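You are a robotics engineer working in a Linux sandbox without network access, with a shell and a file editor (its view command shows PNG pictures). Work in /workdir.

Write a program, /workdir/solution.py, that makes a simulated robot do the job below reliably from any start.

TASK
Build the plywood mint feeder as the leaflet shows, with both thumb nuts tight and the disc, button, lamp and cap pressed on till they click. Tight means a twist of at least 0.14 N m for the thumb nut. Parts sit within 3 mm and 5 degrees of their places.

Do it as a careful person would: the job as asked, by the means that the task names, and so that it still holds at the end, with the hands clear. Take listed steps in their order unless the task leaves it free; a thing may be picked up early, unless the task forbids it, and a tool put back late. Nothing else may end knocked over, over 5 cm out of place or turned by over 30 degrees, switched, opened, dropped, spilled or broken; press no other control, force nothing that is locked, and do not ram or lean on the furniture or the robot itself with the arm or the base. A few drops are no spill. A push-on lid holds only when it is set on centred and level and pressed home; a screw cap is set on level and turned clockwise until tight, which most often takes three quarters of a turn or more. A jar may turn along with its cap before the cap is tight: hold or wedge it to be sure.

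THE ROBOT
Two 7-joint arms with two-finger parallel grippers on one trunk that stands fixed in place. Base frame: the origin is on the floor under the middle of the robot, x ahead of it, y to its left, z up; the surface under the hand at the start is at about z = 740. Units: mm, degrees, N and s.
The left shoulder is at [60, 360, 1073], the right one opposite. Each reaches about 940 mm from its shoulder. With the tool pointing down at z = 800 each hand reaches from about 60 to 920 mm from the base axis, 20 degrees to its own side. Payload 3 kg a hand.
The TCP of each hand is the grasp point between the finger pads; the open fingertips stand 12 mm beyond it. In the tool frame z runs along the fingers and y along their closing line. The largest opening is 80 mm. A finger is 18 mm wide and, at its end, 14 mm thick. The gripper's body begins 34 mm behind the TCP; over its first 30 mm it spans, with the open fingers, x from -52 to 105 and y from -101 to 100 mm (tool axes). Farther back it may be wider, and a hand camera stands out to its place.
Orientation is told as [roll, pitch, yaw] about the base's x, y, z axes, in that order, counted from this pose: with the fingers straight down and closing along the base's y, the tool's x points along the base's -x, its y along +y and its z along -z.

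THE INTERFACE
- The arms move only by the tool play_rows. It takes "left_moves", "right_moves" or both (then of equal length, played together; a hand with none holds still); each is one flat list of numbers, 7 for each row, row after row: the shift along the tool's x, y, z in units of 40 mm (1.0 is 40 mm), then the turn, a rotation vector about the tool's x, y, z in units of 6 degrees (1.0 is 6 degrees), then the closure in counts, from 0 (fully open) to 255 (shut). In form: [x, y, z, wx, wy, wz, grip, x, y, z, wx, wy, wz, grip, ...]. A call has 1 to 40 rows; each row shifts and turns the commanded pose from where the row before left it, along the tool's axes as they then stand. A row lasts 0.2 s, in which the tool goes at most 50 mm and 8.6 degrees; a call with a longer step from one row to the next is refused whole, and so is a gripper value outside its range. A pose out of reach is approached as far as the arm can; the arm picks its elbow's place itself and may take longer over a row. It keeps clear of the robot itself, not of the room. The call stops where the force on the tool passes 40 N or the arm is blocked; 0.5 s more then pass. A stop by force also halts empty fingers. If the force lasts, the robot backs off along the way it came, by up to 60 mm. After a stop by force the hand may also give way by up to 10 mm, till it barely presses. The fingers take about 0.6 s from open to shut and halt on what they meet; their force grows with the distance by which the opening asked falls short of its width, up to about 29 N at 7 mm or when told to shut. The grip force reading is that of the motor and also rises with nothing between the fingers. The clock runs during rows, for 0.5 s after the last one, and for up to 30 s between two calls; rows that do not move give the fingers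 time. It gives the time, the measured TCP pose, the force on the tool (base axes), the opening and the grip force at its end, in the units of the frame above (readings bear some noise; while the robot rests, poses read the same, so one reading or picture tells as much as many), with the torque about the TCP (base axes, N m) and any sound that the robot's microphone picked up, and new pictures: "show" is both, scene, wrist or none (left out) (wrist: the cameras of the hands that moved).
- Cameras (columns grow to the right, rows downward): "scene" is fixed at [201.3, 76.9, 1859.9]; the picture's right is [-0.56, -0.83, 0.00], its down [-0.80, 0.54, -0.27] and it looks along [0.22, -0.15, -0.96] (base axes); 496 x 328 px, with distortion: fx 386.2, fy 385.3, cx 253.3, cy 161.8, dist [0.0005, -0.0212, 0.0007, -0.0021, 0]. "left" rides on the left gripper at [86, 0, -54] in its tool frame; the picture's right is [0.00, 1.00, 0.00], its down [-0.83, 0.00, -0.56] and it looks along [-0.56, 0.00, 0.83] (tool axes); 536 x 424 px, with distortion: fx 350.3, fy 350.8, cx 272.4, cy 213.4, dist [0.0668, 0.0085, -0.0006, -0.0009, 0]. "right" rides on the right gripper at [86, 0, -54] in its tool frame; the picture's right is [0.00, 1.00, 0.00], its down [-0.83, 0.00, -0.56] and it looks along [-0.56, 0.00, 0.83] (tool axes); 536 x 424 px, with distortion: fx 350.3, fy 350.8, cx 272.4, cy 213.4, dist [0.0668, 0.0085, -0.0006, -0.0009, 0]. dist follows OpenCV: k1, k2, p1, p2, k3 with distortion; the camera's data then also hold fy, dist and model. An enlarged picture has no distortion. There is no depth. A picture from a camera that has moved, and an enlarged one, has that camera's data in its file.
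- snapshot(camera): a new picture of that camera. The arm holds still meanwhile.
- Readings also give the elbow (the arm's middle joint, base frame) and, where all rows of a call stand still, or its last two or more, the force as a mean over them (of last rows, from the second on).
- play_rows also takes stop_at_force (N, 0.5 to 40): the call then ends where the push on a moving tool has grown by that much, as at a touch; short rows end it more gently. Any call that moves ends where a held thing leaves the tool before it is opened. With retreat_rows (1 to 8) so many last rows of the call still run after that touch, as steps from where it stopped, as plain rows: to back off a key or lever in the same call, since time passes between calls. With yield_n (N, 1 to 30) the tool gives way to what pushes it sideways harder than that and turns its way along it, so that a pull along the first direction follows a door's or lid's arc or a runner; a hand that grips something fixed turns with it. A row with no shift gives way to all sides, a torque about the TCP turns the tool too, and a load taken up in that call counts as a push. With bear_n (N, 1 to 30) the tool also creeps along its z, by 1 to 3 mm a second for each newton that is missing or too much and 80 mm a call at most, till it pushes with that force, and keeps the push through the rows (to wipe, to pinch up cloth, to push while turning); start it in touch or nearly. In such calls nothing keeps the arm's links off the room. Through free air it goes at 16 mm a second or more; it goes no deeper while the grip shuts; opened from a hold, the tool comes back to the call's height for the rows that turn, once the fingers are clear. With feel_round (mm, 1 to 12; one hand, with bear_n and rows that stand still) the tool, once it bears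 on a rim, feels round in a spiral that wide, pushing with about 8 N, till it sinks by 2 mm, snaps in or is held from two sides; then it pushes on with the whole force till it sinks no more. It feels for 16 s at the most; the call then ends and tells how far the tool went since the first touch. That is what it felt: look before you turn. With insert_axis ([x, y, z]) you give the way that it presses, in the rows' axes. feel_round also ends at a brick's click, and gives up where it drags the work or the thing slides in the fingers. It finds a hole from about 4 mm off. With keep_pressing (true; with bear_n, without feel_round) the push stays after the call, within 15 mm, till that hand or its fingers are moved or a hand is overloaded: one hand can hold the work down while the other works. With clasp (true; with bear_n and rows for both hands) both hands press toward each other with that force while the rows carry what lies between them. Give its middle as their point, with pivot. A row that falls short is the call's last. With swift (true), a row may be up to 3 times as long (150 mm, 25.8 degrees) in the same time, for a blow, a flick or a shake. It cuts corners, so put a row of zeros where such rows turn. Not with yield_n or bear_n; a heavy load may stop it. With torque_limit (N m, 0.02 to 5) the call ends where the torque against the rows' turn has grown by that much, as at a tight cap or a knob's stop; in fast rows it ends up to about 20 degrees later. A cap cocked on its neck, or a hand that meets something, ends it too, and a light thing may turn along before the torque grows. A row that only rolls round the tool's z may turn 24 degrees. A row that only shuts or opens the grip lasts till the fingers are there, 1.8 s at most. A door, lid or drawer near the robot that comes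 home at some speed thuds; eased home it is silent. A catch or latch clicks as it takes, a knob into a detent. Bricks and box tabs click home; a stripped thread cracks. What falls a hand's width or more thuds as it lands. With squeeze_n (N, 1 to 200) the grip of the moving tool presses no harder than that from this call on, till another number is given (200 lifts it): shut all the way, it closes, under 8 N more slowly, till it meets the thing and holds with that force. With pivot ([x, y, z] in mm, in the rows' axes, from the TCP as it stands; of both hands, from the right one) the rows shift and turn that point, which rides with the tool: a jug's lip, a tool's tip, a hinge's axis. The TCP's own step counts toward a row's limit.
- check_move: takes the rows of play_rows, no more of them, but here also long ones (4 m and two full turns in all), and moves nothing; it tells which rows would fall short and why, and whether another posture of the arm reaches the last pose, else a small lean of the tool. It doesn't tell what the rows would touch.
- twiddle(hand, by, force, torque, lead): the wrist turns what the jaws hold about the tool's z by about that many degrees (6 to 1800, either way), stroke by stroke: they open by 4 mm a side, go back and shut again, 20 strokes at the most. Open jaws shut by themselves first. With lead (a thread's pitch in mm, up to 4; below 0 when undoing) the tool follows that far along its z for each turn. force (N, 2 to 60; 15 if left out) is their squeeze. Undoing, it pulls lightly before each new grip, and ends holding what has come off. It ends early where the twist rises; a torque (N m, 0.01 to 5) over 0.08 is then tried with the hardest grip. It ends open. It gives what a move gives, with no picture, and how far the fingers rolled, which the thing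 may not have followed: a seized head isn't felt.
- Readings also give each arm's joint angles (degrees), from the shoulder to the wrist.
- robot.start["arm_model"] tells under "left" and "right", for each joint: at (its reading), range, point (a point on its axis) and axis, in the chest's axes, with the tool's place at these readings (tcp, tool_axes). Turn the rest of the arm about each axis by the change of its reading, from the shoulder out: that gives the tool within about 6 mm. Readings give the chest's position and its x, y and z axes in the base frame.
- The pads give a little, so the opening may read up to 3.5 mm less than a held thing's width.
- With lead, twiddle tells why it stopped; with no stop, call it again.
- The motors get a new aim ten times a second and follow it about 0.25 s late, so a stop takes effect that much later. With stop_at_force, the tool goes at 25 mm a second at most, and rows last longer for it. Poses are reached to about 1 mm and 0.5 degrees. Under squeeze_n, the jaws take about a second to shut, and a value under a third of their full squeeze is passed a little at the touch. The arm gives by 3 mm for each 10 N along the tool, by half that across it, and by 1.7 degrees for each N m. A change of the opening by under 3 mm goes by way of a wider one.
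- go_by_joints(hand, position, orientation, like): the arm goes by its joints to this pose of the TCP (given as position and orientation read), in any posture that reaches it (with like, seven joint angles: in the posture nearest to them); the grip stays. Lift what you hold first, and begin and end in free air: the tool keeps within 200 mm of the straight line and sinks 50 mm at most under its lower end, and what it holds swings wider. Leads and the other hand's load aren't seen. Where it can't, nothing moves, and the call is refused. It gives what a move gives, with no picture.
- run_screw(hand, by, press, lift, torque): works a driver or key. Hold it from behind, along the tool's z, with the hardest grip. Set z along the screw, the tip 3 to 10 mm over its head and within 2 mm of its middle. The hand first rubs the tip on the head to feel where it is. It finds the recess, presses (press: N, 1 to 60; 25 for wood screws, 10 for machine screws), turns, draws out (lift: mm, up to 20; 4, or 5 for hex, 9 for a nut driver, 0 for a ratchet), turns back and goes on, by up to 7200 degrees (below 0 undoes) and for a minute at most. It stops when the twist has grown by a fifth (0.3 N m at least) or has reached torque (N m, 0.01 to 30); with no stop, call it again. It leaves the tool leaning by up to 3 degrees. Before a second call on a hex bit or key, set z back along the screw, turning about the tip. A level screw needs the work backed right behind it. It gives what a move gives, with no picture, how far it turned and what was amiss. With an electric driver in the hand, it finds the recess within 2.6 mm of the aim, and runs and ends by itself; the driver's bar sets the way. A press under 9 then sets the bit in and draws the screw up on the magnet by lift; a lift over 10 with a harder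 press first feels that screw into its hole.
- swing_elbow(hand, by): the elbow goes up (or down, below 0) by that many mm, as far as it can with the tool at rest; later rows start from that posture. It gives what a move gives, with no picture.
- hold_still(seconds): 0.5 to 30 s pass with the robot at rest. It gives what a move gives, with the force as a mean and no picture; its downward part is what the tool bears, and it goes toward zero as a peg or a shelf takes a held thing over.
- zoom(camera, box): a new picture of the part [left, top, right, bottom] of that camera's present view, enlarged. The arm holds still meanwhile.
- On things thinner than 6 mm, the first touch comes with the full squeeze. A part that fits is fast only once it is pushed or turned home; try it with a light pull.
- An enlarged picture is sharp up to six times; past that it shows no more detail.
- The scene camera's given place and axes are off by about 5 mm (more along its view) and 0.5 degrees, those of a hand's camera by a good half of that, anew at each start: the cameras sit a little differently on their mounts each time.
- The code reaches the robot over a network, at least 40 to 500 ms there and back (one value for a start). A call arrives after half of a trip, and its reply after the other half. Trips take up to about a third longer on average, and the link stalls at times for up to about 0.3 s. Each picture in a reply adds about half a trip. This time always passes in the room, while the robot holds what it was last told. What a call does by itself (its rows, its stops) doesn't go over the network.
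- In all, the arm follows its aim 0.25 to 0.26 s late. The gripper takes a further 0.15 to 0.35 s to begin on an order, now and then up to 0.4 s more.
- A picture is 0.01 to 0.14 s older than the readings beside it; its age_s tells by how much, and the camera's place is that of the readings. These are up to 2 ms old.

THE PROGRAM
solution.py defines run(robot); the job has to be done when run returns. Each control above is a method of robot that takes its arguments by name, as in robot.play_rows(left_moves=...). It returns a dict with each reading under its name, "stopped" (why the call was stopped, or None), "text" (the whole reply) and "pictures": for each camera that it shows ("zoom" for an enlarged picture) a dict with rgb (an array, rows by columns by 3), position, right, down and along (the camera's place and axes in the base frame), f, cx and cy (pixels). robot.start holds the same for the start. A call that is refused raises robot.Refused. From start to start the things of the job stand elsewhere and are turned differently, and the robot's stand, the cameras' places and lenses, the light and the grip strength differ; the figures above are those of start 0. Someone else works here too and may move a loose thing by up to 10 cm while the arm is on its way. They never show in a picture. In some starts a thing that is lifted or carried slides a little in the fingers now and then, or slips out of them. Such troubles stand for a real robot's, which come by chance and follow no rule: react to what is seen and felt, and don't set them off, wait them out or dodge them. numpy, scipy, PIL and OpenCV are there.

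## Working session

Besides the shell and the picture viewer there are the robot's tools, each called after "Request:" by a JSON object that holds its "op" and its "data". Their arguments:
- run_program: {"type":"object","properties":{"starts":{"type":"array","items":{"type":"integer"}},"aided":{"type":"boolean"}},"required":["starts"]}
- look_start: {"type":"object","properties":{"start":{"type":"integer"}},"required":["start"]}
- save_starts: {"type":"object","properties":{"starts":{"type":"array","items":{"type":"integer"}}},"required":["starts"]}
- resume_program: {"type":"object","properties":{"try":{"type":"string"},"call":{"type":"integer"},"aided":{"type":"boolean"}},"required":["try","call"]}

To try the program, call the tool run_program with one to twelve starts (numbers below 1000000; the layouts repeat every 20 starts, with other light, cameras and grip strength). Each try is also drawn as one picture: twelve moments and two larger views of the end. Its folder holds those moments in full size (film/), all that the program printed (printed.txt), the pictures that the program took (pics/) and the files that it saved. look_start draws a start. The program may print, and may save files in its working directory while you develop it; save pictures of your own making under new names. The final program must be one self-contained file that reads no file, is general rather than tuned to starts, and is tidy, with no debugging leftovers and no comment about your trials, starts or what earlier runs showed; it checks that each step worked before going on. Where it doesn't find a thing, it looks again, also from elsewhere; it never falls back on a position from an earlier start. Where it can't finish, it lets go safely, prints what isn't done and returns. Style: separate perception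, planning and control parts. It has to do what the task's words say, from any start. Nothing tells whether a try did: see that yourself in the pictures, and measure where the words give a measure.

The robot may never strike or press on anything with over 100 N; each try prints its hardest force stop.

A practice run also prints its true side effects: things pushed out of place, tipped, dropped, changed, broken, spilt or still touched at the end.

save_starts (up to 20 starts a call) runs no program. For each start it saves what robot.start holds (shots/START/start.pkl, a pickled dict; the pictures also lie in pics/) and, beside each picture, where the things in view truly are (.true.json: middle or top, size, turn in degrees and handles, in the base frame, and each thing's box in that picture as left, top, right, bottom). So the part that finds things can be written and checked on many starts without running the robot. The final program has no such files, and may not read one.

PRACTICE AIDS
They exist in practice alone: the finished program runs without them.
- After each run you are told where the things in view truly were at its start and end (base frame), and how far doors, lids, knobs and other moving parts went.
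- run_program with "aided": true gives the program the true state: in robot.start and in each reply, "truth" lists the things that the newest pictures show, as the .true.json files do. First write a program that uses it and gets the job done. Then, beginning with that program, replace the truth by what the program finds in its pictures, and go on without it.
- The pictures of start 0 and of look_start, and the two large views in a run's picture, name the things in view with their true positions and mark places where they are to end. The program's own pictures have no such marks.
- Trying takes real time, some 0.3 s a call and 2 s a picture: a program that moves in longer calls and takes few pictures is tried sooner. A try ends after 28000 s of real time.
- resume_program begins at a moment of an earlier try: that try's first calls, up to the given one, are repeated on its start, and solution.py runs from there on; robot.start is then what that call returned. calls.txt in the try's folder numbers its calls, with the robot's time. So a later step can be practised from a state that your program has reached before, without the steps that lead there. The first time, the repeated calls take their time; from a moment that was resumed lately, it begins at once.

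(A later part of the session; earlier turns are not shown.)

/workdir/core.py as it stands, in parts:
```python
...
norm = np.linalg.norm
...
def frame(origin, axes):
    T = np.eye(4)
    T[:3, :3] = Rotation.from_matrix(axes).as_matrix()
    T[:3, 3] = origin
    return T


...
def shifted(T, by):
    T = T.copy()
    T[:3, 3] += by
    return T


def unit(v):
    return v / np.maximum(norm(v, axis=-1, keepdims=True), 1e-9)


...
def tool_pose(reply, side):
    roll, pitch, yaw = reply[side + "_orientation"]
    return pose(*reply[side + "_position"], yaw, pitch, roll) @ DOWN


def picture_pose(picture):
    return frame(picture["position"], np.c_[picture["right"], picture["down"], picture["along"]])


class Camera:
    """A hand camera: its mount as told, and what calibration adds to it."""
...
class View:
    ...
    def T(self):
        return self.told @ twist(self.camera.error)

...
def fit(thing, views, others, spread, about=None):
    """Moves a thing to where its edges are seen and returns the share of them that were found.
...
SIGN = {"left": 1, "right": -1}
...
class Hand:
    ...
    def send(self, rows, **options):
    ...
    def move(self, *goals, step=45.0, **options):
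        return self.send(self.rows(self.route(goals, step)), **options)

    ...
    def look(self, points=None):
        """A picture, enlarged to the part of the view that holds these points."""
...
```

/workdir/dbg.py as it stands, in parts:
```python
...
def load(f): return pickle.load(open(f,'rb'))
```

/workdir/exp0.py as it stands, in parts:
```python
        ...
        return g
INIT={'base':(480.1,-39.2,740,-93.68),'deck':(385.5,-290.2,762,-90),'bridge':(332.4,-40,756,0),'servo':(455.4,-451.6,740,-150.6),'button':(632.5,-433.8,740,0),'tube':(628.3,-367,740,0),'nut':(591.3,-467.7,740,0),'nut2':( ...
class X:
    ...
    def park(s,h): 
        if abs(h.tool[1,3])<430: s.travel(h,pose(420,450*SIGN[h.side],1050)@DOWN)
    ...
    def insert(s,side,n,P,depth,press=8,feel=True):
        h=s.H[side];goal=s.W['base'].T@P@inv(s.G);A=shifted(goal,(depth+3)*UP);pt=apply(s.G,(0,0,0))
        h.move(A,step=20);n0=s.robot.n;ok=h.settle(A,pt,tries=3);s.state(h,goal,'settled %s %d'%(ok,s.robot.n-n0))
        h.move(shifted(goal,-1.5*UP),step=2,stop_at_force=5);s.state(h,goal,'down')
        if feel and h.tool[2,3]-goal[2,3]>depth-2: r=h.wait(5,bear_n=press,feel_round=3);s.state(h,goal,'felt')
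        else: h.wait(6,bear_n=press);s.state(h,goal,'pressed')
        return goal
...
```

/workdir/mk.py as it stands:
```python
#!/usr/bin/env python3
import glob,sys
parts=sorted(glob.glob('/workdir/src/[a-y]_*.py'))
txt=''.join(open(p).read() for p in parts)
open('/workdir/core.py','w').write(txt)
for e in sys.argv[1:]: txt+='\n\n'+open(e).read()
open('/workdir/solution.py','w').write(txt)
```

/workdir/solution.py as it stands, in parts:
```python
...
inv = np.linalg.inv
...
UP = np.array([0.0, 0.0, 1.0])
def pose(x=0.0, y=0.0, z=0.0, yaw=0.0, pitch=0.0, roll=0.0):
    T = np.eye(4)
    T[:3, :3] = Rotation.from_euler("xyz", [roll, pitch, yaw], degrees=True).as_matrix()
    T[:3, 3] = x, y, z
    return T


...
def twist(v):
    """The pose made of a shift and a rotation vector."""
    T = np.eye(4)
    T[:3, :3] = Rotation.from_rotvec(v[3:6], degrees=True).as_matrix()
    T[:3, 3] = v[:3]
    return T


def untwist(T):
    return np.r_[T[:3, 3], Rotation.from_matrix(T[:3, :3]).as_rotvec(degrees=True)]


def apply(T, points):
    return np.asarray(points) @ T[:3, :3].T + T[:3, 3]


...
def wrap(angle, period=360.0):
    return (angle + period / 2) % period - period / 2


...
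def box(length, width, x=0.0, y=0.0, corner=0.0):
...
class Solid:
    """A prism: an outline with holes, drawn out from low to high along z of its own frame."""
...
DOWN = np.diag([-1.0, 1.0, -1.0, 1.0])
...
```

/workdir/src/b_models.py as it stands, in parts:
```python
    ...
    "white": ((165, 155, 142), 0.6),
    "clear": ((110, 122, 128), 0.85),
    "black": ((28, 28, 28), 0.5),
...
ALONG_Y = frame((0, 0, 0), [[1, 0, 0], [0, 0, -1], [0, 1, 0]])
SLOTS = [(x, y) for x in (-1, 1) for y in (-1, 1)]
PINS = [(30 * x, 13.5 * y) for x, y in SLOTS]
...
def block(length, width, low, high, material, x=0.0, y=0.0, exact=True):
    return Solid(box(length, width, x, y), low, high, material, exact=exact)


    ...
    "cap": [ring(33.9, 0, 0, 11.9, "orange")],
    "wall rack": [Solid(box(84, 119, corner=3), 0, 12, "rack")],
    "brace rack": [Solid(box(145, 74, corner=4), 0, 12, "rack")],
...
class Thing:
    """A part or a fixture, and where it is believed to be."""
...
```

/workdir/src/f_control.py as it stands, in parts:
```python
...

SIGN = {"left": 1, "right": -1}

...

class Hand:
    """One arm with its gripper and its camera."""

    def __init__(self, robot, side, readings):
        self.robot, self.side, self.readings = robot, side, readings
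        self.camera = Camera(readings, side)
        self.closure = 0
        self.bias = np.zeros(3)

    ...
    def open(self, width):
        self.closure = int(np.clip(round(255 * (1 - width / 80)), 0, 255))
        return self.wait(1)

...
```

View /workdir/v/a.png

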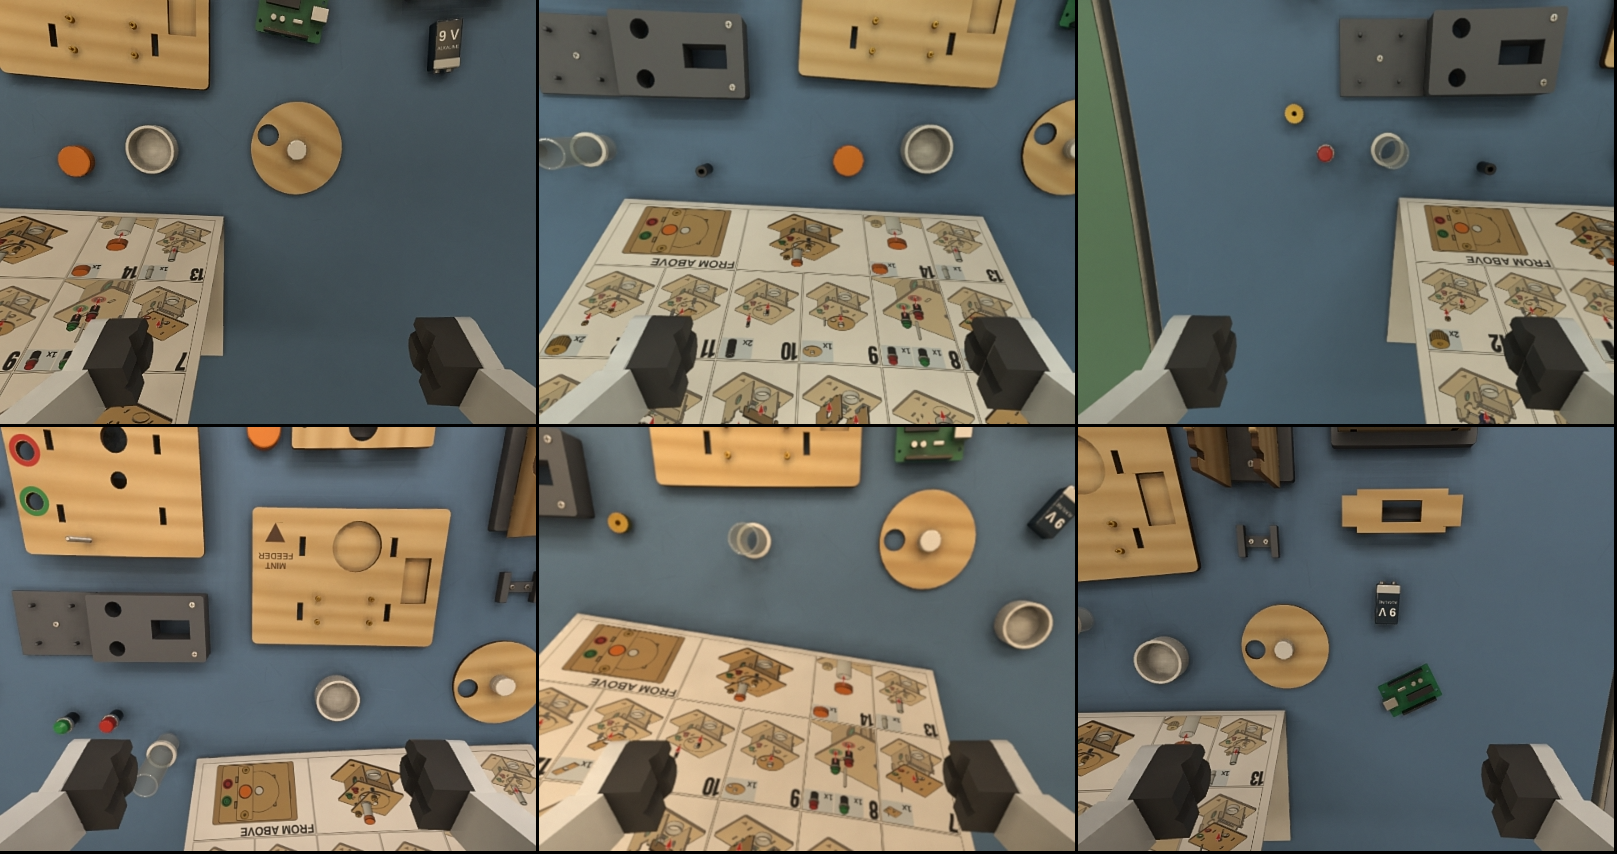

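```bash
cd /workdir && cat > t8.py <<'E'
from t4 import *
Sv=load('runs/007_start20/survey.pkl')
Cs={s:Camera(Sv[0],s) for s in SIGN}
for c in Cs.values(): c.error=np.array([0,0,5.,0,0,0])
def ray(p,uv):
    K=np.array([[p['f'],0,p['cx']],[0,p['fy'],p['cy']],[0,0,1]]);n=cv2.undistortPoints(np.float32([[uv]]),K,np.array(p['dist']))[0,0];T=picture_pose(p);return T[:3,3],T[:3,:3]@[*n,1]
def onz(p,uv,z=742): o,d=ray(p,uv);return o+d*(z-o[2])/d[2]
p=Sv[1]['pictures']['right'];a,b=onz(p,(87,199)),onz(p,(444,217));print(a,b,norm(a-b));e=unit(b-a);n=np.array([e[1],-e[0],0])
def onp(p,uv,c): o,d=ray(p,uv);X=o+d*((c-o)@e)/(d@e);return (X-c)@n,X[2]-740
print(onp(p,(0,342),a),onp(p,(535,348),b),onp(Sv[0]['pictures']['left'],(188,423),b),(onz(Sv[0]['pictures']['left'],(223,355))-b)@n)
sc=load('shots/0/start.pkl')['pictures']['scene'];print(onp(sc,(112,38),b),onz(sc,(157,126)))
E
python3 t8.py
```

```text
[ 683.66 -344.17  742.  ] [704.8   76.18 742.  ] 420.8801175140418
(np.float64(87.53457178655447), np.float64(147.21387261126506)) (np.float64(60.56530921122731), np.float64(164.32731375393496)) (np.float64(101.53532484126198), np.float64(198.45521462875968)) 190.81012856673627
(np.float64(864.5817618111017), np.float64(-637.3170101347903)) [719.48  83.39 742.  ]
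```

```bash
cd /workdir && python3 - <<'E'
s=open('src/b_models.py').read()
def rep(a,b):
    global s
    assert a in s,a
    s=s.replace(a,b)
rep('''    "wall rack":''','''    "leaflet": [Solid(box(3, 420, 1.5), 0, 300, "paper", at=pose(z=1, pitch=LEAN)), block(190, 420, 0, 2, "paper", 95)],
    "wall rack":''')
rep('SLOTS = [','LEAN = 27\nSLOTS = [')
rep('''    "clear":''','''    "paper": ((150, 135, 115), 1.0),
    "clear":''')
open('src/b_models.py','w').write(s)
E
cat > src/e_planning.py <<'E'


# ======================================================================================
# Planning
# ======================================================================================

SIGN = {"left": 1, "right": -1}
HOVER = 60.0
TABLE_GAP = 1.0


def shoulder(side):
    return np.array([60.0, 360.0 * SIGN[side], 1073.0])


def heading(T, side):
    """The hand's turn about the vertical, counted so that it stays within the wrist's range, and its lean."""
    _, _, z, w = Rotation.from_matrix((T @ DOWN)[:3, :3]).as_quat()
    yaw = np.degrees(2 * np.arctan2(z, w))
    x, y, _ = T[:3, 3] - 207 * T[:3, 2] - shoulder(side)
    middle = np.degrees(np.arctan2(y, x)) - 45 * SIGN[side]
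    return np.r_[middle + wrap(yaw - middle), untwist(pose(yaw=-yaw) @ T @ DOWN)[3:5]]


def line(start, goal, side, step=45.0, turn=8.0):
    """Poses, one for each row, on the straight way between two poses, with a gentle start and end."""
    a, b = (np.r_[T[:3, 3], heading(T, side)] for T in (start, goal))
    n = max(norm((b - a)[:3]) / step, (abs(b[3] - a[3]) + norm((b - a)[4:])) / turn)
    shares = np.r_[0.4, np.ones(max(0, int(np.ceil(n - 0.8)))), 0.4] if n > 0.4 else np.ones(1)
    between = a + np.outer(np.cumsum(shares) / shares.sum(), b - a)
    return [pose(*v[:4]) @ twist([0, 0, 0, v[4], v[5], 0]) @ DOWN for v in between]


def strain(T, side):
    """How near a pose is to the limits of an arm with its elbow up: 0 at ease, over 1 out of reach."""
    flange = T[:3, 3] - 207 * T[:3, 2] - shoulder(side)
    back = unit(-flange * [1, 1, 0])
    for _ in range(3):
        back = unit(back - (back @ T[:3, 2]) * T[:3, 2])
        wrist = flange + 88 * back
        span = np.clip(norm(wrist), 100, 718)
        out = unit(wrist)
        along = (span ** 2 + 326.6 ** 2 - 392.7 ** 2) / (2 * span)
        elbow = along * out + np.sqrt(max(326.6 ** 2 - along ** 2, 0)) * unit(UP - out[2] * out)
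        level = unit(np.cross(UP, out))
        forearm = Rotation.from_rotvec(-12 * level, degrees=True).apply(unit(wrist - elbow))
        back = -forearm
    bend = np.degrees(np.arccos(forearm @ T[:3, 2])) * np.sign(np.cross(forearm, T[:3, 2]) @ level + 0.3)
    back = unit(wrist - flange)
    roll = SIGN[side] * np.degrees(np.arctan2(-np.cross(back, T[:3, 0]) @ T[:3, 2], back @ T[:3, 0]))
    return max(0, (260 - norm(wrist)) / 42, (norm(wrist) - 660) / 45, (35 - bend) / 22, (bend - 140) / 25,
               (abs(wrap(roll + 45)) - 125) / 27)


def hand_boxes(width):
    """Boxes (x, y and the front z in the tool's frame) that enclose the hand, each going back for ever."""
    w = width / 2
    fingers = [(-9, 9, w, w + 14, 12), (-10, 10, w, w + 20, -4), (-11, 11, w, w + 26, -14)]
    body = [(-21, 21, -101, 101, -34), (-52, 0, -18, 18, -43), (70, 106, -14, 14, -46), (0, 106, -14, 14, -70),
            (-46, 46, -46, 46, -90), (-90, 90, -90, 90, -115), (-135, 135, -135, 135, -165)]
    return np.array(fingers + [(a, b, -d, -c, z) for a, b, c, d, z in fingers] + body, np.float32)


def clearance(tool, boxes, points, far=30.0):
    """The least distance between the boxes on a tool and the points, as far as it matters."""
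    local = np.float32(apply(inv(tool), points))
    least = far
    for x0, x1, y0, y1, z in boxes:
        p = local[local[:, 2] < z + least]
        if len(p):
            dx = np.maximum(np.maximum(x0 - p[:, 0], p[:, 0] - x1), 0)
            dy = np.maximum(np.maximum(y0 - p[:, 1], p[:, 1] - y1), 0)
            least = min(least, np.sqrt((dx ** 2 + dy ** 2 + np.maximum(p[:, 2] - z, 0) ** 2).min()))
        if least == 0:
            break
    return least


def lowest(tool, boxes):
    x, y, z = tool[2, :3]
    return tool[2, 3] + ((boxes[:, :2] * x).min(1) + (boxes[:, 2:4] * y).min(1) + boxes[:, 4] * z).min()


class Surroundings:
    """What the hand must not touch: the table and some things on it."""

    def __init__(self, things, table):
        self.table = table
        self.points = np.vstack([np.zeros((0, 3))] + [thing.cloud for thing in things])
        self.points = self.points[self.points[:, 2] > table + 1]

    def near(self, point):
        """Only what a hand that works at this point could meet."""
        part = Surroundings([], self.table)
        radius = norm(self.points[:, :2] - point[:2], axis=1)
        height = self.points[:, 2] - self.table
        part.points = self.points[radius < np.minimum(140 + 1.5 * height, 330)]
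        return part

    def room(self, tool, width):
        """The clearance of the hand, or 0 where it is too near the table."""
        boxes = hand_boxes(width)
        if min(lowest(tool, boxes[:6]) - TABLE_GAP, lowest(tool, boxes[6:]) - 4) < self.table:
            return 0.0
        return clearance(tool, boxes, self.points, 8.0)


class Grip:
    """A way to hold a part: the tool's pose in the part's frame, and the width between the pads."""

    def __init__(self, T, width, cost):
        self.T, self.width, self.cost = T, width, cost


ANY_WAY = range(0, 360, 15)
# For each part: the middle of the grip, the headings of the closing line, the width and a price.
HOLDS = {
    "dish": [((0, 0, 13), ANY_WAY, 51.8, 0)],
    "battery": [((0, 1.5, 11.5), [0], 26, 0)],
    "board": [((-1, 0, 1.5), [0], 70, 0), ((0, 0, 4), [90], 46, 1), ((-28, 0, 9.5), [0], 15.8, 2),
              ((-28, 0, 7), [90], 11.8, 2)],
    "wall": [((0, 0, 63), [0], 6, 0), ((0, -32, 78), [0], 6, 1), ((0, 32, 78), [0], 6, 1)],
    "brace": [((x, 0, 22), [90], 6, abs(x) / 30) for x in (-25, 0, 25)],
    "plate": [((x, 0, 4), [90], 42.2, abs(x) / 30) for x in (-25, 0, 25)],
    "servo": [((0, 0, 34.5), [90], 19.6, 0), ((0, 0, 28), [0], 54, 3)],
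    "deck": [((x, y, 30), [np.degrees(np.arctan2(y, x)) + turn], 4.7, abs(turn) / 20)
             for x, y in STUDS for turn in (-20, 0, 20)],
    "button": [((0, 0, 28), ANY_WAY, 16.2, 0)],
    "lamp": [((0, 0, 26), ANY_WAY, 16.2, 0)],
    "disc": [((0, 0, 13), ANY_WAY, 21.9, 0)],
    "spacer": [((0, 0, 18), ANY_WAY, 12.9, 0)],
    "bridge": [((0, y, 4), [0], 40.1, abs(y) / 30) for y in (-25, 0, 25)],
    "nut": [((0, 0, 9), ANY_WAY, 19.6, 0)],
    "tube": [((0, 0, 68), ANY_WAY, 27.9, 0)],
    "cap": [((0, 0, 7), ANY_WAY, 33.9, 0)],
}


def grips(kind, tilts):
    """The grips on a part that lean by these angles and leave the fingers clear of it."""
    shape = Thing(kind, np.eye(4)).shape
    found = []
    for middle, headings, width, price in HOLDS[kind]:
        for turn, tilt, depth in itertools.product({(h + d) % 360 for h in headings for d in (90, 270)},
                                                   tilts, (3, 6, 8.5)):
            T = pose(*middle, turn, tilt) @ DOWN @ pose(z=-depth)
            if clearance(T, hand_boxes(width + 1), shape, 1.0) > 0.2:
                found.append(Grip(T, width, price + abs(tilt) / 8 + (depth - 3) / 10))
    return sorted(found, key=lambda grip: grip.cost)


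class Transfer:
    """A plan: one hand takes a part by a grip, with its fingers so wide open, and brings it to a goal."""

    def __init__(self, side, grip, gap, goal, cost):
        self.side, self.grip, self.gap, self.goal, self.cost = side, grip, gap, goal, cost


def reach_cost(tool, side):
    worst = max(strain(tool @ pose(z=-back), side) for back in (0, HOVER, 2 * HOVER))
    across = max(0, -SIGN[side] * tool[1, 3] - 100) / 100
    return 2 * worst + across if worst < 1 else np.inf


def room_cost(room):
    return 4 / room if room >= 1 else np.inf


def takings(thing, candidates, around):
    """The ways to take a part where it is, as transfers without a goal."""
    near = around.near(thing.T[:3, 3])
    for grip in candidates:
        tool = thing.T @ grip.T
        if abs(tool[2, 1]) > 0.13 or tool[2, 2] > -0.4:
            continue
        reach = {side: reach_cost(tool, side) for side in SIGN}
        if min(reach.values()) == np.inf:
            continue
        cost, gap = min((room_cost(near.room(tool, gap)) + 4 / (gap - grip.width), gap)
                        for gap in {min(grip.width + extra, 80) for extra in (5, 12)})
        for side in SIGN:
            if cost + reach[side] < np.inf:
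                yield Transfer(side, grip, gap, None, grip.cost + cost + reach[side])


def transfers(thing, goals, candidates, around):
    """The ways to bring a part to one of the goals, the best first."""
    near = around.near(goals[0][:3, 3])
    found = []
    for taking in takings(thing, candidates, around):
        for goal in goals:
            tool = goal @ taking.grip.T
            cost = reach_cost(tool, taking.side)
            if cost < np.inf:
                cost += room_cost(near.room(tool, taking.grip.width + 5))
            if cost < np.inf:
                found.append(Transfer(taking.side, taking.grip, taking.gap, goal, taking.cost + cost))
    return sorted(found, key=lambda transfer: transfer.cost)
E
python3 - <<'E'
s=open('/workdir/src/f_control.py').read()
a=s.index('SIGN = {');b=s.index('class Hand:')
open('/workdir/src/f_control.py','w').write(s[:a]+s[b:])
s=open('/workdir/exp0.py').read()
s=s.replace("'holder':(535,-265,740,0)}","'holder':(533,-265,740,0),'leaflet':(694,-134,740,-2.9)}").replace("(375,-406,740,0)","(376,-410,740,0)")
s+='''
ROUND=('button','tube','nut','spacer','cap','lamp','dish')
def plan0(W,n,P):
    t=W[n];b=W['base'].T@P
    ys=[b@pose(yaw=a) for a in(range(0,360,30) if t.kind in ROUND else (0,180) if t.kind in('wall','brace','plate','bridge') else (0,))]
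    ar=Surroundings([o for o in W.values() if o is not t],740)
    for tilts in([0],[-30,-15,15,30]):
        T=transfers(t,ys,grips(t.kind,tilts),ar)
        if T: return T
    return []
PL=dict(dish=pose(-10,-36,7),battery=pose(-78,0,7),board=pose(0,34,17),wall2=pose(50,0,3.5),wall=pose(-50,0,3.5),brace2=pose(0,54,61.5),brace=pose(0,-54,61.5),plate=pose(0,0,73.5),servo=pose(0,0,52.5),deck=pose(0,0,91.5),button=pose(73,-22,79.5),lamp=pose(73,22,79.5),disc=pose(-10,0,98),spacer=pose(26,57,97.5),spacer2=pose(26,-57,97.5),bridge=pose(26,0,122.5),nut=pose(26,57,128.5),nut2=pose(26,-57,128.5),tube=pose(26,0,104),cap=pose(26,0,180))
'''
open('/workdir/exp0.py','w').write(s)
E
python3 mk.py exp0.py; cat > t9.py <<'E'
from solution import *
W={n:Thing(n.strip('2'),pose(*v)) for n,v in INIT.items()}
for n,P in PL.items():
    t0=time.time();T=plan0(W,n,P)
    if T: p=T[0];print(n,len(T),p.side,'gap %.0f cost %.1f'%(p.gap,p.cost),p.grip.T[:3,3],heading(W[n].T@p.grip.T,p.side),heading(p.goal@p.grip.T,p.side),'%.1fs'%(time.time()-t0))
    else: print(n,'none')
    W[n].T=W['base'].T@P
E
python3 t9.py
```

```text
dish 265 left gap 64 cost 2.3 [ 0.   0.  21.5] [-0.  0.  0.] [-93.68   0.     0.  ] 3.6s
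battery 2 left gap 38 cost 2.7 [ 0.   1.5 20. ] [-176.    0.    0.] [-3.68  0.    0.  ] 0.1s
board 4 left gap 80 cost 3.6 [-1.  0. 10.] [-191.1    0.     0. ] [-183.68    0.      0.  ] 0.2s
wall2 72 left gap 18 cost 1.4 [ 0.  0. 66.] [0. 0. 0.] [-3.68  0.    0.  ] 0.8s
wall 72 left gap 18 cost 1.4 [ 0.  0. 66.] [0. 0. 0.] [-3.68  0.    0.  ] 0.6s
brace2 27 left gap 18 cost 2.7 [ 0.  0. 28.] [-90.   0.   0.] [-93.68   0.     0.  ] 0.5s
brace 9 right gap 18 cost 3.8 [ 0.  0. 28.] [90.  0.  0.] [86.32  0.    0.  ] 0.2s
plate 24 left gap 54 cost 2.1 [ 0.  0. 10.] [-90.   0.   0.] [-93.68   0.     0.  ] 0.3s
servo 2 right gap 32 cost 2.4 [ 0.  0. 43.] [29.4  0.   0. ] [86.32  0.    0.  ] 0.1s
deck 33 right gap 17 cost 1.4 [26. 57. 33.] [65.48  0.    0.  ] [61.8  0.   0. ] 0.5s
button 140 right gap 28 cost 2.0 [ 0.   0.  36.5] [135.   0.   0.] [41.32  0.    0.  ] 1.3s
lamp 210 left gap 28 cost 3.2 [ 0.   0.  34.5] [0. 0. 0.] [-93.68   0.     0.  ] 2.1s
disc 70 left gap 34 cost 1.7 [ 0.  0. 19.] [-115.7    0.     0. ] [-93.68   0.     0.  ] 1.3s
spacer 72 right gap 25 cost 3.6 [-0.67  0.39 20.9 ] [-30.  -0. -15.] [176.32  -0.   -15.  ] 8.2s
spacer2 726 left gap 25 cost 1.4 [ 0.  0. 21.] [0. 0. 0.] [26.32  0.    0.  ] 4.6s
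bridge none
nut 300 right gap 32 cost 2.1 [ 0.   0.  17.5] [135.   0.   0.] [41.32  0.    0.  ] 4.1s
nut2 420 right gap 32 cost 3.4 [ 0.   0.  17.5] [0. 0. 0.] [-33.68   0.     0.  ] 3.0s
tube 540 right gap 40 cost 1.3 [ 0.  0. 71.] [-0.  0.  0.] [-33.68   0.     0.  ] 6.4s
cap none
```

```bash
cd /workdir && python3 - <<'E'
s=open('src/e_planning.py').read()
def rep(a,b):
    global s
    assert a in s,a
    s=s.replace(a,b)
rep('''def strain(T, side):
    """How near a pose is to the limits of an arm with its elbow up: 0 at ease, over 1 out of reach."""''','''def posture(T, side):
    """Wrist and forearm of an arm with its elbow up, and its strain: 0 at ease, over 1 out of reach."""''')
rep('''        level = unit(np.cross(UP, out))
        forearm = Rotation.from_rotvec(-12 * level, degrees=True).apply(unit(wrist - elbow))
        back = -forearm
    bend = np.degrees(np.arccos(forearm @ T[:3, 2])) * np.sign(np.cross(forearm, T[:3, 2]) @ level + 0.3)
    back = unit(wrist - flange)
    roll = SIGN[side] * np.degrees(np.arctan2(-np.cross(back, T[:3, 0]) @ T[:3, 2], back @ T[:3, 0]))
    return max(0, (260 - norm(wrist)) / 42, (norm(wrist) - 660) / 45, (35 - bend) / 22, (bend - 140) / 25,
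               (abs(wrap(roll + 45)) - 125) / 27)
''','''        straight = unit(wrist - elbow)
        ahead = unit(out * [1, 1, 0])
        forearm = 0.978 * straight - 0.21 * unit(ahead - (ahead @ straight) * straight)
        back = -forearm
    back = unit(wrist - flange)
    bend = np.degrees(np.arccos(forearm @ T[:3, 2])) * np.sign(0.5 - back @ ahead)
    roll = SIGN[side] * np.degrees(np.arctan2(back @ T[:3, 1], back @ T[:3, 0]))
    strain = max(0, (260 - norm(wrist)) / 42, (norm(wrist) - 660) / 45, (35 - bend) / 22, (bend - 140) / 25,
                 (abs(wrap(roll + 45)) - 125) / 27)
    return wrist + shoulder(side), forearm, strain
''')
rep(''', (-90, 90, -90, 90, -115), (-135, 135, -135, 135, -165)]''',''', (-88, 88, -88, 88, -115)]''')
rep('''        return clearance(tool, boxes, self.points, 8.0)
''','''        return clearance(tool, boxes, self.points, 8.0)

    def reach_cost(self, tool, side):
        """The price of an arm's way down to a pose; endless if it cannot, or if its forearm would touch."""
        wrist, forearm, strain = posture(tool, side)
        strain = max(strain, *(posture(tool @ pose(z=-back), side)[2] for back in (HOVER, 2 * HOVER)))
        to = self.points[self.points[:, 2] > wrist[2] - 70] - wrist
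        apart = norm(to - np.clip(to @ forearm, -300, 0)[:, None] * forearm, axis=1)
        if strain > 1 or (apart < 70).any():
            return np.inf
        return 2 * strain + max(0, -SIGN[side] * tool[1, 3] - 100) / 100
''')
a=s.index('def reach_cost(tool');b=s.index('def room_cost')
s=s[:a]+s[b:]
rep('reach = {side: reach_cost(tool, side) for','reach = {side: near.reach_cost(tool, side) for')
a=s.index('    found = []\n    for taking in')
s=s[:a]+'''    found, known = [], {}
    for taking, goal in itertools.product(takings(thing, candidates, around), goals):
        tool = goal @ taking.grip.T
        key = taking.side, taking.grip.width, *np.round(tool[:3].ravel(), 1)
        if key not in known:
            known[key] = near.reach_cost(tool, taking.side) + room_cost(near.room(tool, taking.grip.width + 5))
        if known[key] < np.inf:
            found.append(Transfer(taking.side, taking.grip, taking.gap, goal, taking.cost + known[key]))
    return sorted(found, key=lambda transfer: transfer.cost)
'''
rep('''    "bridge": [((0, y, 4), [0], 40.1, abs(y) / 30) for y in (-25, 0, 25)],''','''    "bridge": [*[((0, y, 4), [0], 40.1, abs(y) / 30) for y in (-25, 0, 25)],
               *[((0, y, 4), [90], 58, 1.5) for y in (-40, 40)]],''')
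rep('''    "plate": [((x, 0, 4), [90], 42.2, abs(x) / 30) for x in (-25, 0, 25)],''','''    "plate": [*[((x, 0, 4), [90], 42.2, abs(x) / 30) for x in (-25, 0, 25)],
              *[((x, 0, 4), [0], 41.5, 2) for x in (-41.25, 41.25)]],''')
open('src/e_planning.py','w').write(s)
E
python3 mk.py exp0.py; python3 t9.py | tail -9; python3 - <<'E'
import sys;sys.path.insert(0,'/workdir')
from core import *
import core
src=open('/workdir/src/e_planning.py').read()
a=src.index('def posture');b=src.index('def hand_boxes')
exec(src[a:b].replace('return wrist + shoulder(side), forearm, strain','return wrist+shoulder(side),forearm,bend,roll'))
print(posture(pose(633.1,171.4,1049.6)@DOWN,'left'),'expect W 550,199.5,1256.7 f .83,-.28,-.48 J6 61.3 J7 18.9')
print(posture(pose(507.8,-301.5,1026.8)@DOWN,'right'),'52.9 6.5')
print(posture(pose(507.8,-301.5,826.8,0,-70)@DOWN,'right'))
print(posture(pose(507.8,-301.5,826.8,0,70)@DOWN,'right'))
E
```

```text
lamp 210 left gap 28 cost 4.0 [ 0.   0.  34.5] [-120.    0.    0.] [-213.68    0.      0.  ] 0.6s
disc 70 left gap 34 cost 2.4 [ 0.  0. 19.] [-115.7    0.     0. ] [-93.68   0.     0.  ] 1.8s
spacer 94 right gap 25 cost 5.4 [-0.67  0.39 20.9 ] [-30.  -0. -15.] [176.32  -0.   -15.  ] 8.4s
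spacer2 348 left gap 25 cost 3.3 [ 0.  0. 21.] [0. 0. 0.] [26.32  0.    0.  ] 1.7s
bridge 3 left gap 70 cost 4.9 [  0.  -40.   12.5] [-0.  0.  0.] [-93.68   0.     0.  ] 0.5s
nut 300 right gap 32 cost 3.4 [ 0.   0.  17.5] [135.   0.   0.] [41.32  0.    0.  ] 1.5s
nut2 402 right gap 32 cost 5.7 [ 2.2   0.   17.21] [ 0.  0. 15.] [116.32  -0.    15.  ] 2.7s
tube 630 right gap 40 cost 1.9 [ 0.  0. 71.] [-0.  0.  0.] [-33.68   0.     0.  ] 2.0s
cap none
(array([ 549.51000608,  198.90841538, 1256.6       ]), array([ 0.83354487, -0.27430913, -0.48014733]), np.float64(61.304975416090834), np.float64(18.215724990756023)) expect W 550,199.5,1256.7 f .83,-.28,-.48 J6 61.3 J7 18.9
(array([ 420.54144739, -312.89934196, 1233.8       ]), array([ 0.79131932,  0.10337691, -0.60308452]), np.float64(52.90886864679657), np.float64(7.442894585399426)) 52.9 6.5
(array([ 343.37267155, -303.61919149,  980.26713879]), array([ 0.1017035 ,  0.02023528, -0.99490247]), np.float64(64.16081633198311), np.float64(178.620085599841))
(array([ 672.28096622, -307.16213857,  980.11977021]), array([ 0.66691102,  0.05755226, -0.7433044 ]), np.float64(111.86780032825065), np.float64(3.689101204909086))/workdir/solution.py:621: RuntimeWarning: invalid value encountered in arccos
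  bend = np.degrees(np.arccos(forearm @ T[:3, 2])) * np.sign(0.5 - back @ ahead)
```

```bash
cd /workdir && sed -i 's/np.arccos(forearm @ T\[:3, 2\])) \* np.sign(0.5 - back @ ahead)/np.arccos(np.clip(forearm @ T[:3, 2], -1, 1))) * np.sign(0.05 - back @ ahead)/' src/e_planning.py && cat > e2.py <<'E'
def run(robot):
    x=X(robot);h=x.H['left'];rng=np.random.default_rng(1);x.park(x.H['right'])
    T0=pose(480,-40,880,-60)@DOWN;h.move(T0);cmd=[T0]
    def go(path,**o):
        rows=[]
        for T in path: rows.append([*map(float,untwist(inv(cmd[0])@T)/[40,40,40,6,6,6]),0]);cmd[0]=T
        h.send(rows,**o);return np.r_[h.tool[:3,3]-cmd[0][:3,3],Rotation.from_matrix(h.tool[:3,:3]@cmd[0][:3,:3].T).as_rotvec(degrees=True)]
    def rnd(s=1): return frame(T0[:3,3]+rng.normal(size=3)*4*s,T0[:3,:3])@twist([0,0,0,*rng.normal(size=3)*s])
    def rep(n,E): E=np.array(E);print(n,'mean',E.mean(0),'sd',E.std(0))
    def down(T,a,b,st=2): return [shifted(T,-z*UP) for z in np.arange(a+st,b+.01,st)]
    A=[];B=[];Cc=[];D=[]
    for i in range(8):
        T=rnd();A.append(go([rnd(),T]));B.append(go([T]*8));Cc.append(go(down(T,0,6)));D.append(go(down(T,6,12)))
    rep('random arrival',A);rep('wait',B);rep('down6',Cc);rep('down12',D)
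    A=[];B=[]
    for i in range(8):
        T=rnd();go([rnd(),shifted(T,40*UP)]);A.append(go(down(T,-40,0,10)));B.append(go(down(T,0,10)))
    rep('from 40 above',A);rep('down10',B)
    for name,d in(('zig',np.array([2,2,0,.8,.8,.8])),('zigsmall',np.array([1,1,0,.5,.5,.5]))):
        A=[];B=[]
        for i in range(8):
            T=rnd();P=[rnd()]
            for k,a in enumerate(np.linspace(1,0,9)): v=d*a*(-1)**k;v[[1,4]]*=(-1)**(k//2);P+=[T@twist(v)]*2
            A.append(go(P));B.append(go(down(T,0,10)))
        rep(name,A);rep('down10',B)
    for ax in (0,1,5):
        go([T0@twist(-np.eye(6)[ax]*3),T0]);o=[]
        for a in [.2,.4,.6,.8,1,.8,.6,.4,.2,0,-.2,-.4,-.6,-.8]:
            go([T0@twist(np.eye(6)[ax]*a*(1.5 if ax<3 else .6))]);o.append(untwist(inv(T0)@h.tool)[ax])
        print(ax,np.array(o))
E
python3 mk.py exp0.py e2.py
```

```text
(no output)
```

Request:
{"op": "run_program", "data": {"starts": [0]}}

```text
start 0: the program ran to its end; ended at 221 s after 135 calls; force stops 0; side effects: none; picture: runs/013_start0/film.png
truly, at the start (base frame, mm): feeder base middle [480.0, -39.0, 751.0], turned -94.0 degrees; side wall middle [370.0, 175.0, 790.0], turned -90.0 degrees; cross brace middle [338.0, 305.0, 758.0], turned -90.0 degrees; side wall middle [370.0, 125.0, 790.0], turned -90.0 degrees; cross brace middle [382.0, 305.0, 758.0], turned -90.0 degrees; servo plate middle [460.0, 305.0, 759.0], turned -90.0 degrees; controller board middle [489.0, 151.0, 756.0], turned -101.0 degrees; block battery middle [523.0, 308.0, 749.0], turned 94.0 degrees; catch dish middle [624.0, -5.0, 750.0], turned -93.0 degrees; hopper bridge middle [332.0, -40.0, 759.0], turned 0.0 degrees; feeder deck middle [385.0, -290.0, 785.0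], turned -90.0 degrees; servo middle [455.0, -451.0, 766.0], turned -151.0 degrees; spacer middle [649.0, -254.0, 752.0], turned 100.0 degrees; spacer middle [289.0, -85.0, 752.0], turned 11.0 degrees; hopper tube middle [628.0, -367.0, 782.0], turned 48.0 degrees; start button middle [632.0, -434.0, 756.0], turned -32.0 degrees
truly, at the end (base frame, mm): feeder base middle [480.0, -39.0, 751.0], turned -94.0 degrees; side wall middle [370.0, 175.0, 790.0], turned -90.0 degrees; side wall middle [370.0, 125.0, 790.0], turned -90.0 degrees; block battery middle [523.0, 308.0, 749.0], turned 94.0 degrees; catch dish middle [624.0, -5.0, 750.0], turned -93.0 degrees; hopper bridge middle [332.0, -40.0, 759.0], turned 0.0 degrees; feeder deck middle [385.0, -290.0, 785.0], turned -90.0 degrees; servo middle [455.0, -451.0, 766.0], turned -151.0 degrees; spacer middle [649.0, -254.0, 752.0], turned 100.0 degrees; spacer middle [289.0, -85.0, 752.0], turned 11.0 degrees; hopper tube middle [628.0, -367.0, 782.0], turned 48.0 degrees; start button middle [632.0, -434.0, 756.0], turned -32.0 degrees; pilot lamp middle [281.0, -176.0, 756.0], turned 117.0 degrees; thumb nut middle [376.0, -410.0, 747.0], turned -163.0 degrees; thumb nut middle [591.0, -467.0, 747.0], turned 174.0 degrees; pocket disc middle [625.0, 157.0, 749.0], turned -117.0 degrees
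random arrival mean [ 0.55  0.29  0.43  0.01 -0.03  0.07] sd [0.21 0.47 0.4  0.15 0.17 0.11]
wait mean [ 0.46  0.12  0.42  0.03 -0.02  0.04] sd [0.39 0.51 0.22 0.14 0.18 0.07]
down6 mean [ 0.52  0.    0.35  0.03 -0.02  0.05] sd [0.34 0.4  0.26 0.14 0.18 0.07]
down12 mean [0.72 0.02 0.27 0.   0.02 0.05] sd [0.37 0.35 0.26 0.13 0.17 0.07]
from 40 above mean [ 0.5  -0.04  0.41  0.03  0.04  0.04] sd [0.49 0.3  0.4  0.17 0.1  0.11]
down10 mean [ 0.55 -0.09  0.36  0.01  0.02  0.06] sd [0.36 0.34 0.2  0.16 0.12 0.1 ]
zig mean [1.65 0.43 0.15 0.05 0.05 0.11] sd [0.57 0.46 0.26 0.1  0.13 0.09]
down10 mean [1.71 0.24 0.18 0.08 0.07 0.11] sd [0.53 0.28 0.37 0.11 0.12 0.09]
zigsmall mean [ 2.51 -0.27 -0.08 -0.09  0.06  0.2 ] sd [0.29 0.5  0.19 0.08 0.11 0.17]
down10 mean [ 2.54 -0.31  0.09 -0.07  0.06  0.19] sd [0.24 0.38 0.25 0.07 0.12 0.16]
0 [-1.85 -1.06 -1.06 -1.06 -1.06 -1.06 -1.06 -1.06 -1.66 -1.66 -1.66 -2.63 -2.58 -2.58]
1 [1.72 2.78 2.73 3.86 3.77 3.77 2.94 2.99 2.99 2.99 1.77 1.85 1.85 1.85]
5 [-0.4  0.1  0.1  0.1  0.1  0.1  0.1  0.1  0.1 -0.4 -0.4 -0.4 -0.4 -0.4]
```

```bash
cd /workdir && cat > e2.py <<'E'
def run(robot):
    x=X(robot);h=x.H['left'];x.park(x.H['right'])
    T0=pose(480,-40,830,-90)@DOWN;h.move(T0);b=x.W['base']
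    def meas():
        v=h.look(apply(b.T,[[-50,36,12],[10,0,12],[-50,-36,12]]));t=Thing('base',b.T);fit(t,[v],[],[1,1,.01,.01,.01,.5]);return v,t.T
    v0,B0=meas();r0=tool_pose(x.rd,'left');tot=np.zeros(6)
    for ax,seq in((1,[.3]*5+[-.3]*6),(0,[.3]*4+[-.3]*4),(5,[.12]*5)):
        for a in seq:
            d=np.eye(6)[ax]*a;tot+=d;r=h.send([[*map(float,d/[40,40,40,6,6,6]),0]]);v,B=meas()
            true=B0@inv(B)@v.tool
            print(tot[[0,1,5]],'read',untwist(inv(r0)@tool_pose(x.rd,'left')),'pic',untwist(inv(v0.tool)@v.tool)[[0,1,5]],'seen',untwist(inv(v0.tool)@true)[[0,1,5]],r['left_joint angles'])
E
python3 mk.py exp0.py e2.py
```

```text
(no output)
```

Request:
{"op": "run_program", "data": {"starts": [0]}}

```text
start 0: the program ran to its end; ended at 34 s after 51 calls; force stops 0; side effects: none; picture: runs/014_start0/film.png
truly, at the start (base frame, mm): feeder base middle [480.0, -39.0, 751.0], turned -94.0 degrees; side wall middle [370.0, 175.0, 790.0], turned -90.0 degrees; cross brace middle [338.0, 305.0, 758.0], turned -90.0 degrees; side wall middle [370.0, 125.0, 790.0], turned -90.0 degrees; cross brace middle [382.0, 305.0, 758.0], turned -90.0 degrees; servo plate middle [460.0, 305.0, 759.0], turned -90.0 degrees; controller board middle [489.0, 151.0, 756.0], turned -101.0 degrees; block battery middle [523.0, 308.0, 749.0], turned 94.0 degrees; catch dish middle [624.0, -5.0, 750.0], turned -93.0 degrees; hopper bridge middle [332.0, -40.0, 759.0], turned 0.0 degrees; feeder deck middle [385.0, -290.0, 785.0], turned -90.0 degrees; servo middle [455.0, -451.0, 766.0], turned -151.0 degrees; spacer middle [649.0, -254.0, 752.0], turned 100.0 degrees; spacer middle [289.0, -85.0, 752.0], turned 11.0 degrees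; hopper tube middle [628.0, -367.0, 782.0], turned 48.0 degrees; start button middle [632.0, -434.0, 756.0], turned -32.0 degrees
truly, at the end (base frame, mm): feeder base middle [480.0, -39.0, 751.0], turned -94.0 degrees; side wall middle [370.0, 175.0, 790.0], turned -90.0 degrees; cross brace middle [338.0, 305.0, 758.0], turned -90.0 degrees; side wall middle [370.0, 125.0, 790.0], turned -90.0 degrees; catch dish middle [624.0, -5.0, 750.0], turned -93.0 degrees; hopper bridge middle [332.0, -40.0, 759.0], turned 0.0 degrees; feeder deck middle [385.0, -290.0, 785.0], turned -90.0 degrees; servo middle [455.0, -451.0, 766.0], turned -151.0 degrees; spacer middle [649.0, -254.0, 752.0], turned 100.0 degrees; spacer middle [289.0, -85.0, 752.0], turned 11.0 degrees; hopper tube middle [628.0, -367.0, 782.0], turned 48.0 degrees; start button middle [632.0, -434.0, 756.0], turned -32.0 degrees; pilot lamp middle [281.0, -176.0, 756.0], turned 117.0 degrees; thumb nut middle [376.0, -410.0, 747.0], turned -163.0 degrees; thumb nut middle [591.0, -467.0, 747.0], turned 174.0 degrees; pocket disc middle [625.0, 157.0, 749.0], turned -117.0 degrees
2] pic [-0.63  1.32 -0.08] seen [-0.77  1.47 -0.12] [23.5, 28.7, 19.6, 120.2, -16.9, 33.7, -35.0]
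[0.  0.3 0. ] read [-0.5  1.4 -0.3  0.   0.  -0.2] pic [-0.53  1.33 -0.08] seen [-0.74  1.47 -0.12] [23.5, 28.7, 19.6, 120.2, -16.9, 33.6, -35.0]
[ 0. -0.  0.] read [-0.5  1.4 -0.3  0.   0.  -0.2] pic [-0.53  1.33 -0.08] seen [-0.76  1.5  -0.12] [23.5, 28.7, 19.6, 120.2, -16.9, 33.6, -35.0]
[ 0.  -0.3  0. ] read [-0.5  1.4 -0.3  0.   0.  -0.2] pic [-0.53  1.33 -0.08] seen [-0.74  1.49 -0.13] [23.5, 28.7, 19.6, 120.2, -16.9, 33.6, -35.0]
[ 0.3 -0.3  0. ] read [-0.5  1.4 -0.3  0.   0.  -0.2] pic [-0.53  1.33 -0.08] seen [-0.74  1.5  -0.13] [23.5, 28.7, 19.6, 120.2, -16.9, 33.6, -35.0]
[ 0.6 -0.3  0. ] read [-0.1  0.8 -0.4 -0.  -0.1 -0.2] pic [-0.13  0.83 -0.08] seen [-0.32  0.97 -0.11] [23.5, 28.6, 19.6, 120.4, -16.9, 33.5, -35.0]
[ 0.9 -0.3  0. ] read [-0.1  0.8 -0.1  0.   0.  -0.2] pic [-0.04  0.64 -0.1 ] seen [-0.32  0.88 -0.11] [23.5, 28.6, 19.6, 120.3, -16.9, 33.6, -35.0]
[ 1.2 -0.3  0. ] read [ 0.71  1.5   0.1   0.    0.   -0.2 ] pic [ 0.77  1.42 -0.09] seen [ 0.54  1.53 -0.11] [23.4, 28.6, 19.6, 120.4, -16.9, 33.5, -35.1]
[ 0.9 -0.3  0. ] read [ 0.71  1.5   0.    0.    0.   -0.2 ] pic [ 0.68  1.41 -0.08] seen [ 0.47  1.47 -0.12] [23.4, 28.6, 19.6, 120.4, -16.9, 33.5, -35.1]
[ 0.6 -0.3  0. ] read [-0.3  0.7  0.   0.   0.  -0.1] pic [-0.32  0.94 -0.1 ] seen [-0.4   0.84 -0.1 ] [23.5, 28.6, 19.6, 120.3, -16.9, 33.6, -35.0]
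[ 0.3 -0.3  0. ] read [-0.2  0.8  0.   0.   0.  -0.2] pic [-0.22  0.96 -0.11] seen [-0.37  0.89 -0.11] [23.5, 28.6, 19.6, 120.3, -16.9, 33.6, -35.0]
[-0.  -0.3  0. ] read [-0.2  0.8  0.   0.   0.  -0.2] pic [-0.22  0.95 -0.1 ] seen [-0.37  0.88 -0.11] [23.5, 28.6, 19.6, 120.3, -16.9, 33.6, -35.0]
[-0.   -0.3   0.12] read [-0.2  0.8  0.   0.   0.  -0.2] pic [-0.22  0.95 -0.1 ] seen [-0.39  0.88 -0.11] [23.5, 28.6, 19.6, 120.3, -16.9, 33.6, -35.0]
[-0.   -0.3   0.24] read [-0.2  0.8  0.   0.   0.  -0.2] pic [-0.22  0.95 -0.1 ] seen [-0.39  0.89 -0.12] [23.5, 28.6, 19.6, 120.3, -16.9, 33.6, -35.0]
[-0.   -0.3   0.36] read [-0.8  0.2 -0.3  0.   0.   0.3] pic [-1.02  0.29  0.41] seen [-1.25  0.36  0.39] [23.5, 28.7, 19.7, 120.3, -17.0, 33.6, -35.3]
[-0.   -0.3   0.48] read [-0.7  1.1  0.1  0.   0.   0.3] pic [-1.21  0.89  0.4 ] seen [-1.29  0.94  0.37] [23.4, 28.8, 19.7, 120.1, -17.0, 33.7, -35.4]
[-0.  -0.3  0.6] read [-1.1  0.8 -0.2  0.   0.   0.3] pic [-1.21  0.89  0.41] seen [-1.28  0.97  0.38] [23.5, 28.7, 19.7, 120.2, -17.0, 33.7, -35.4]
```

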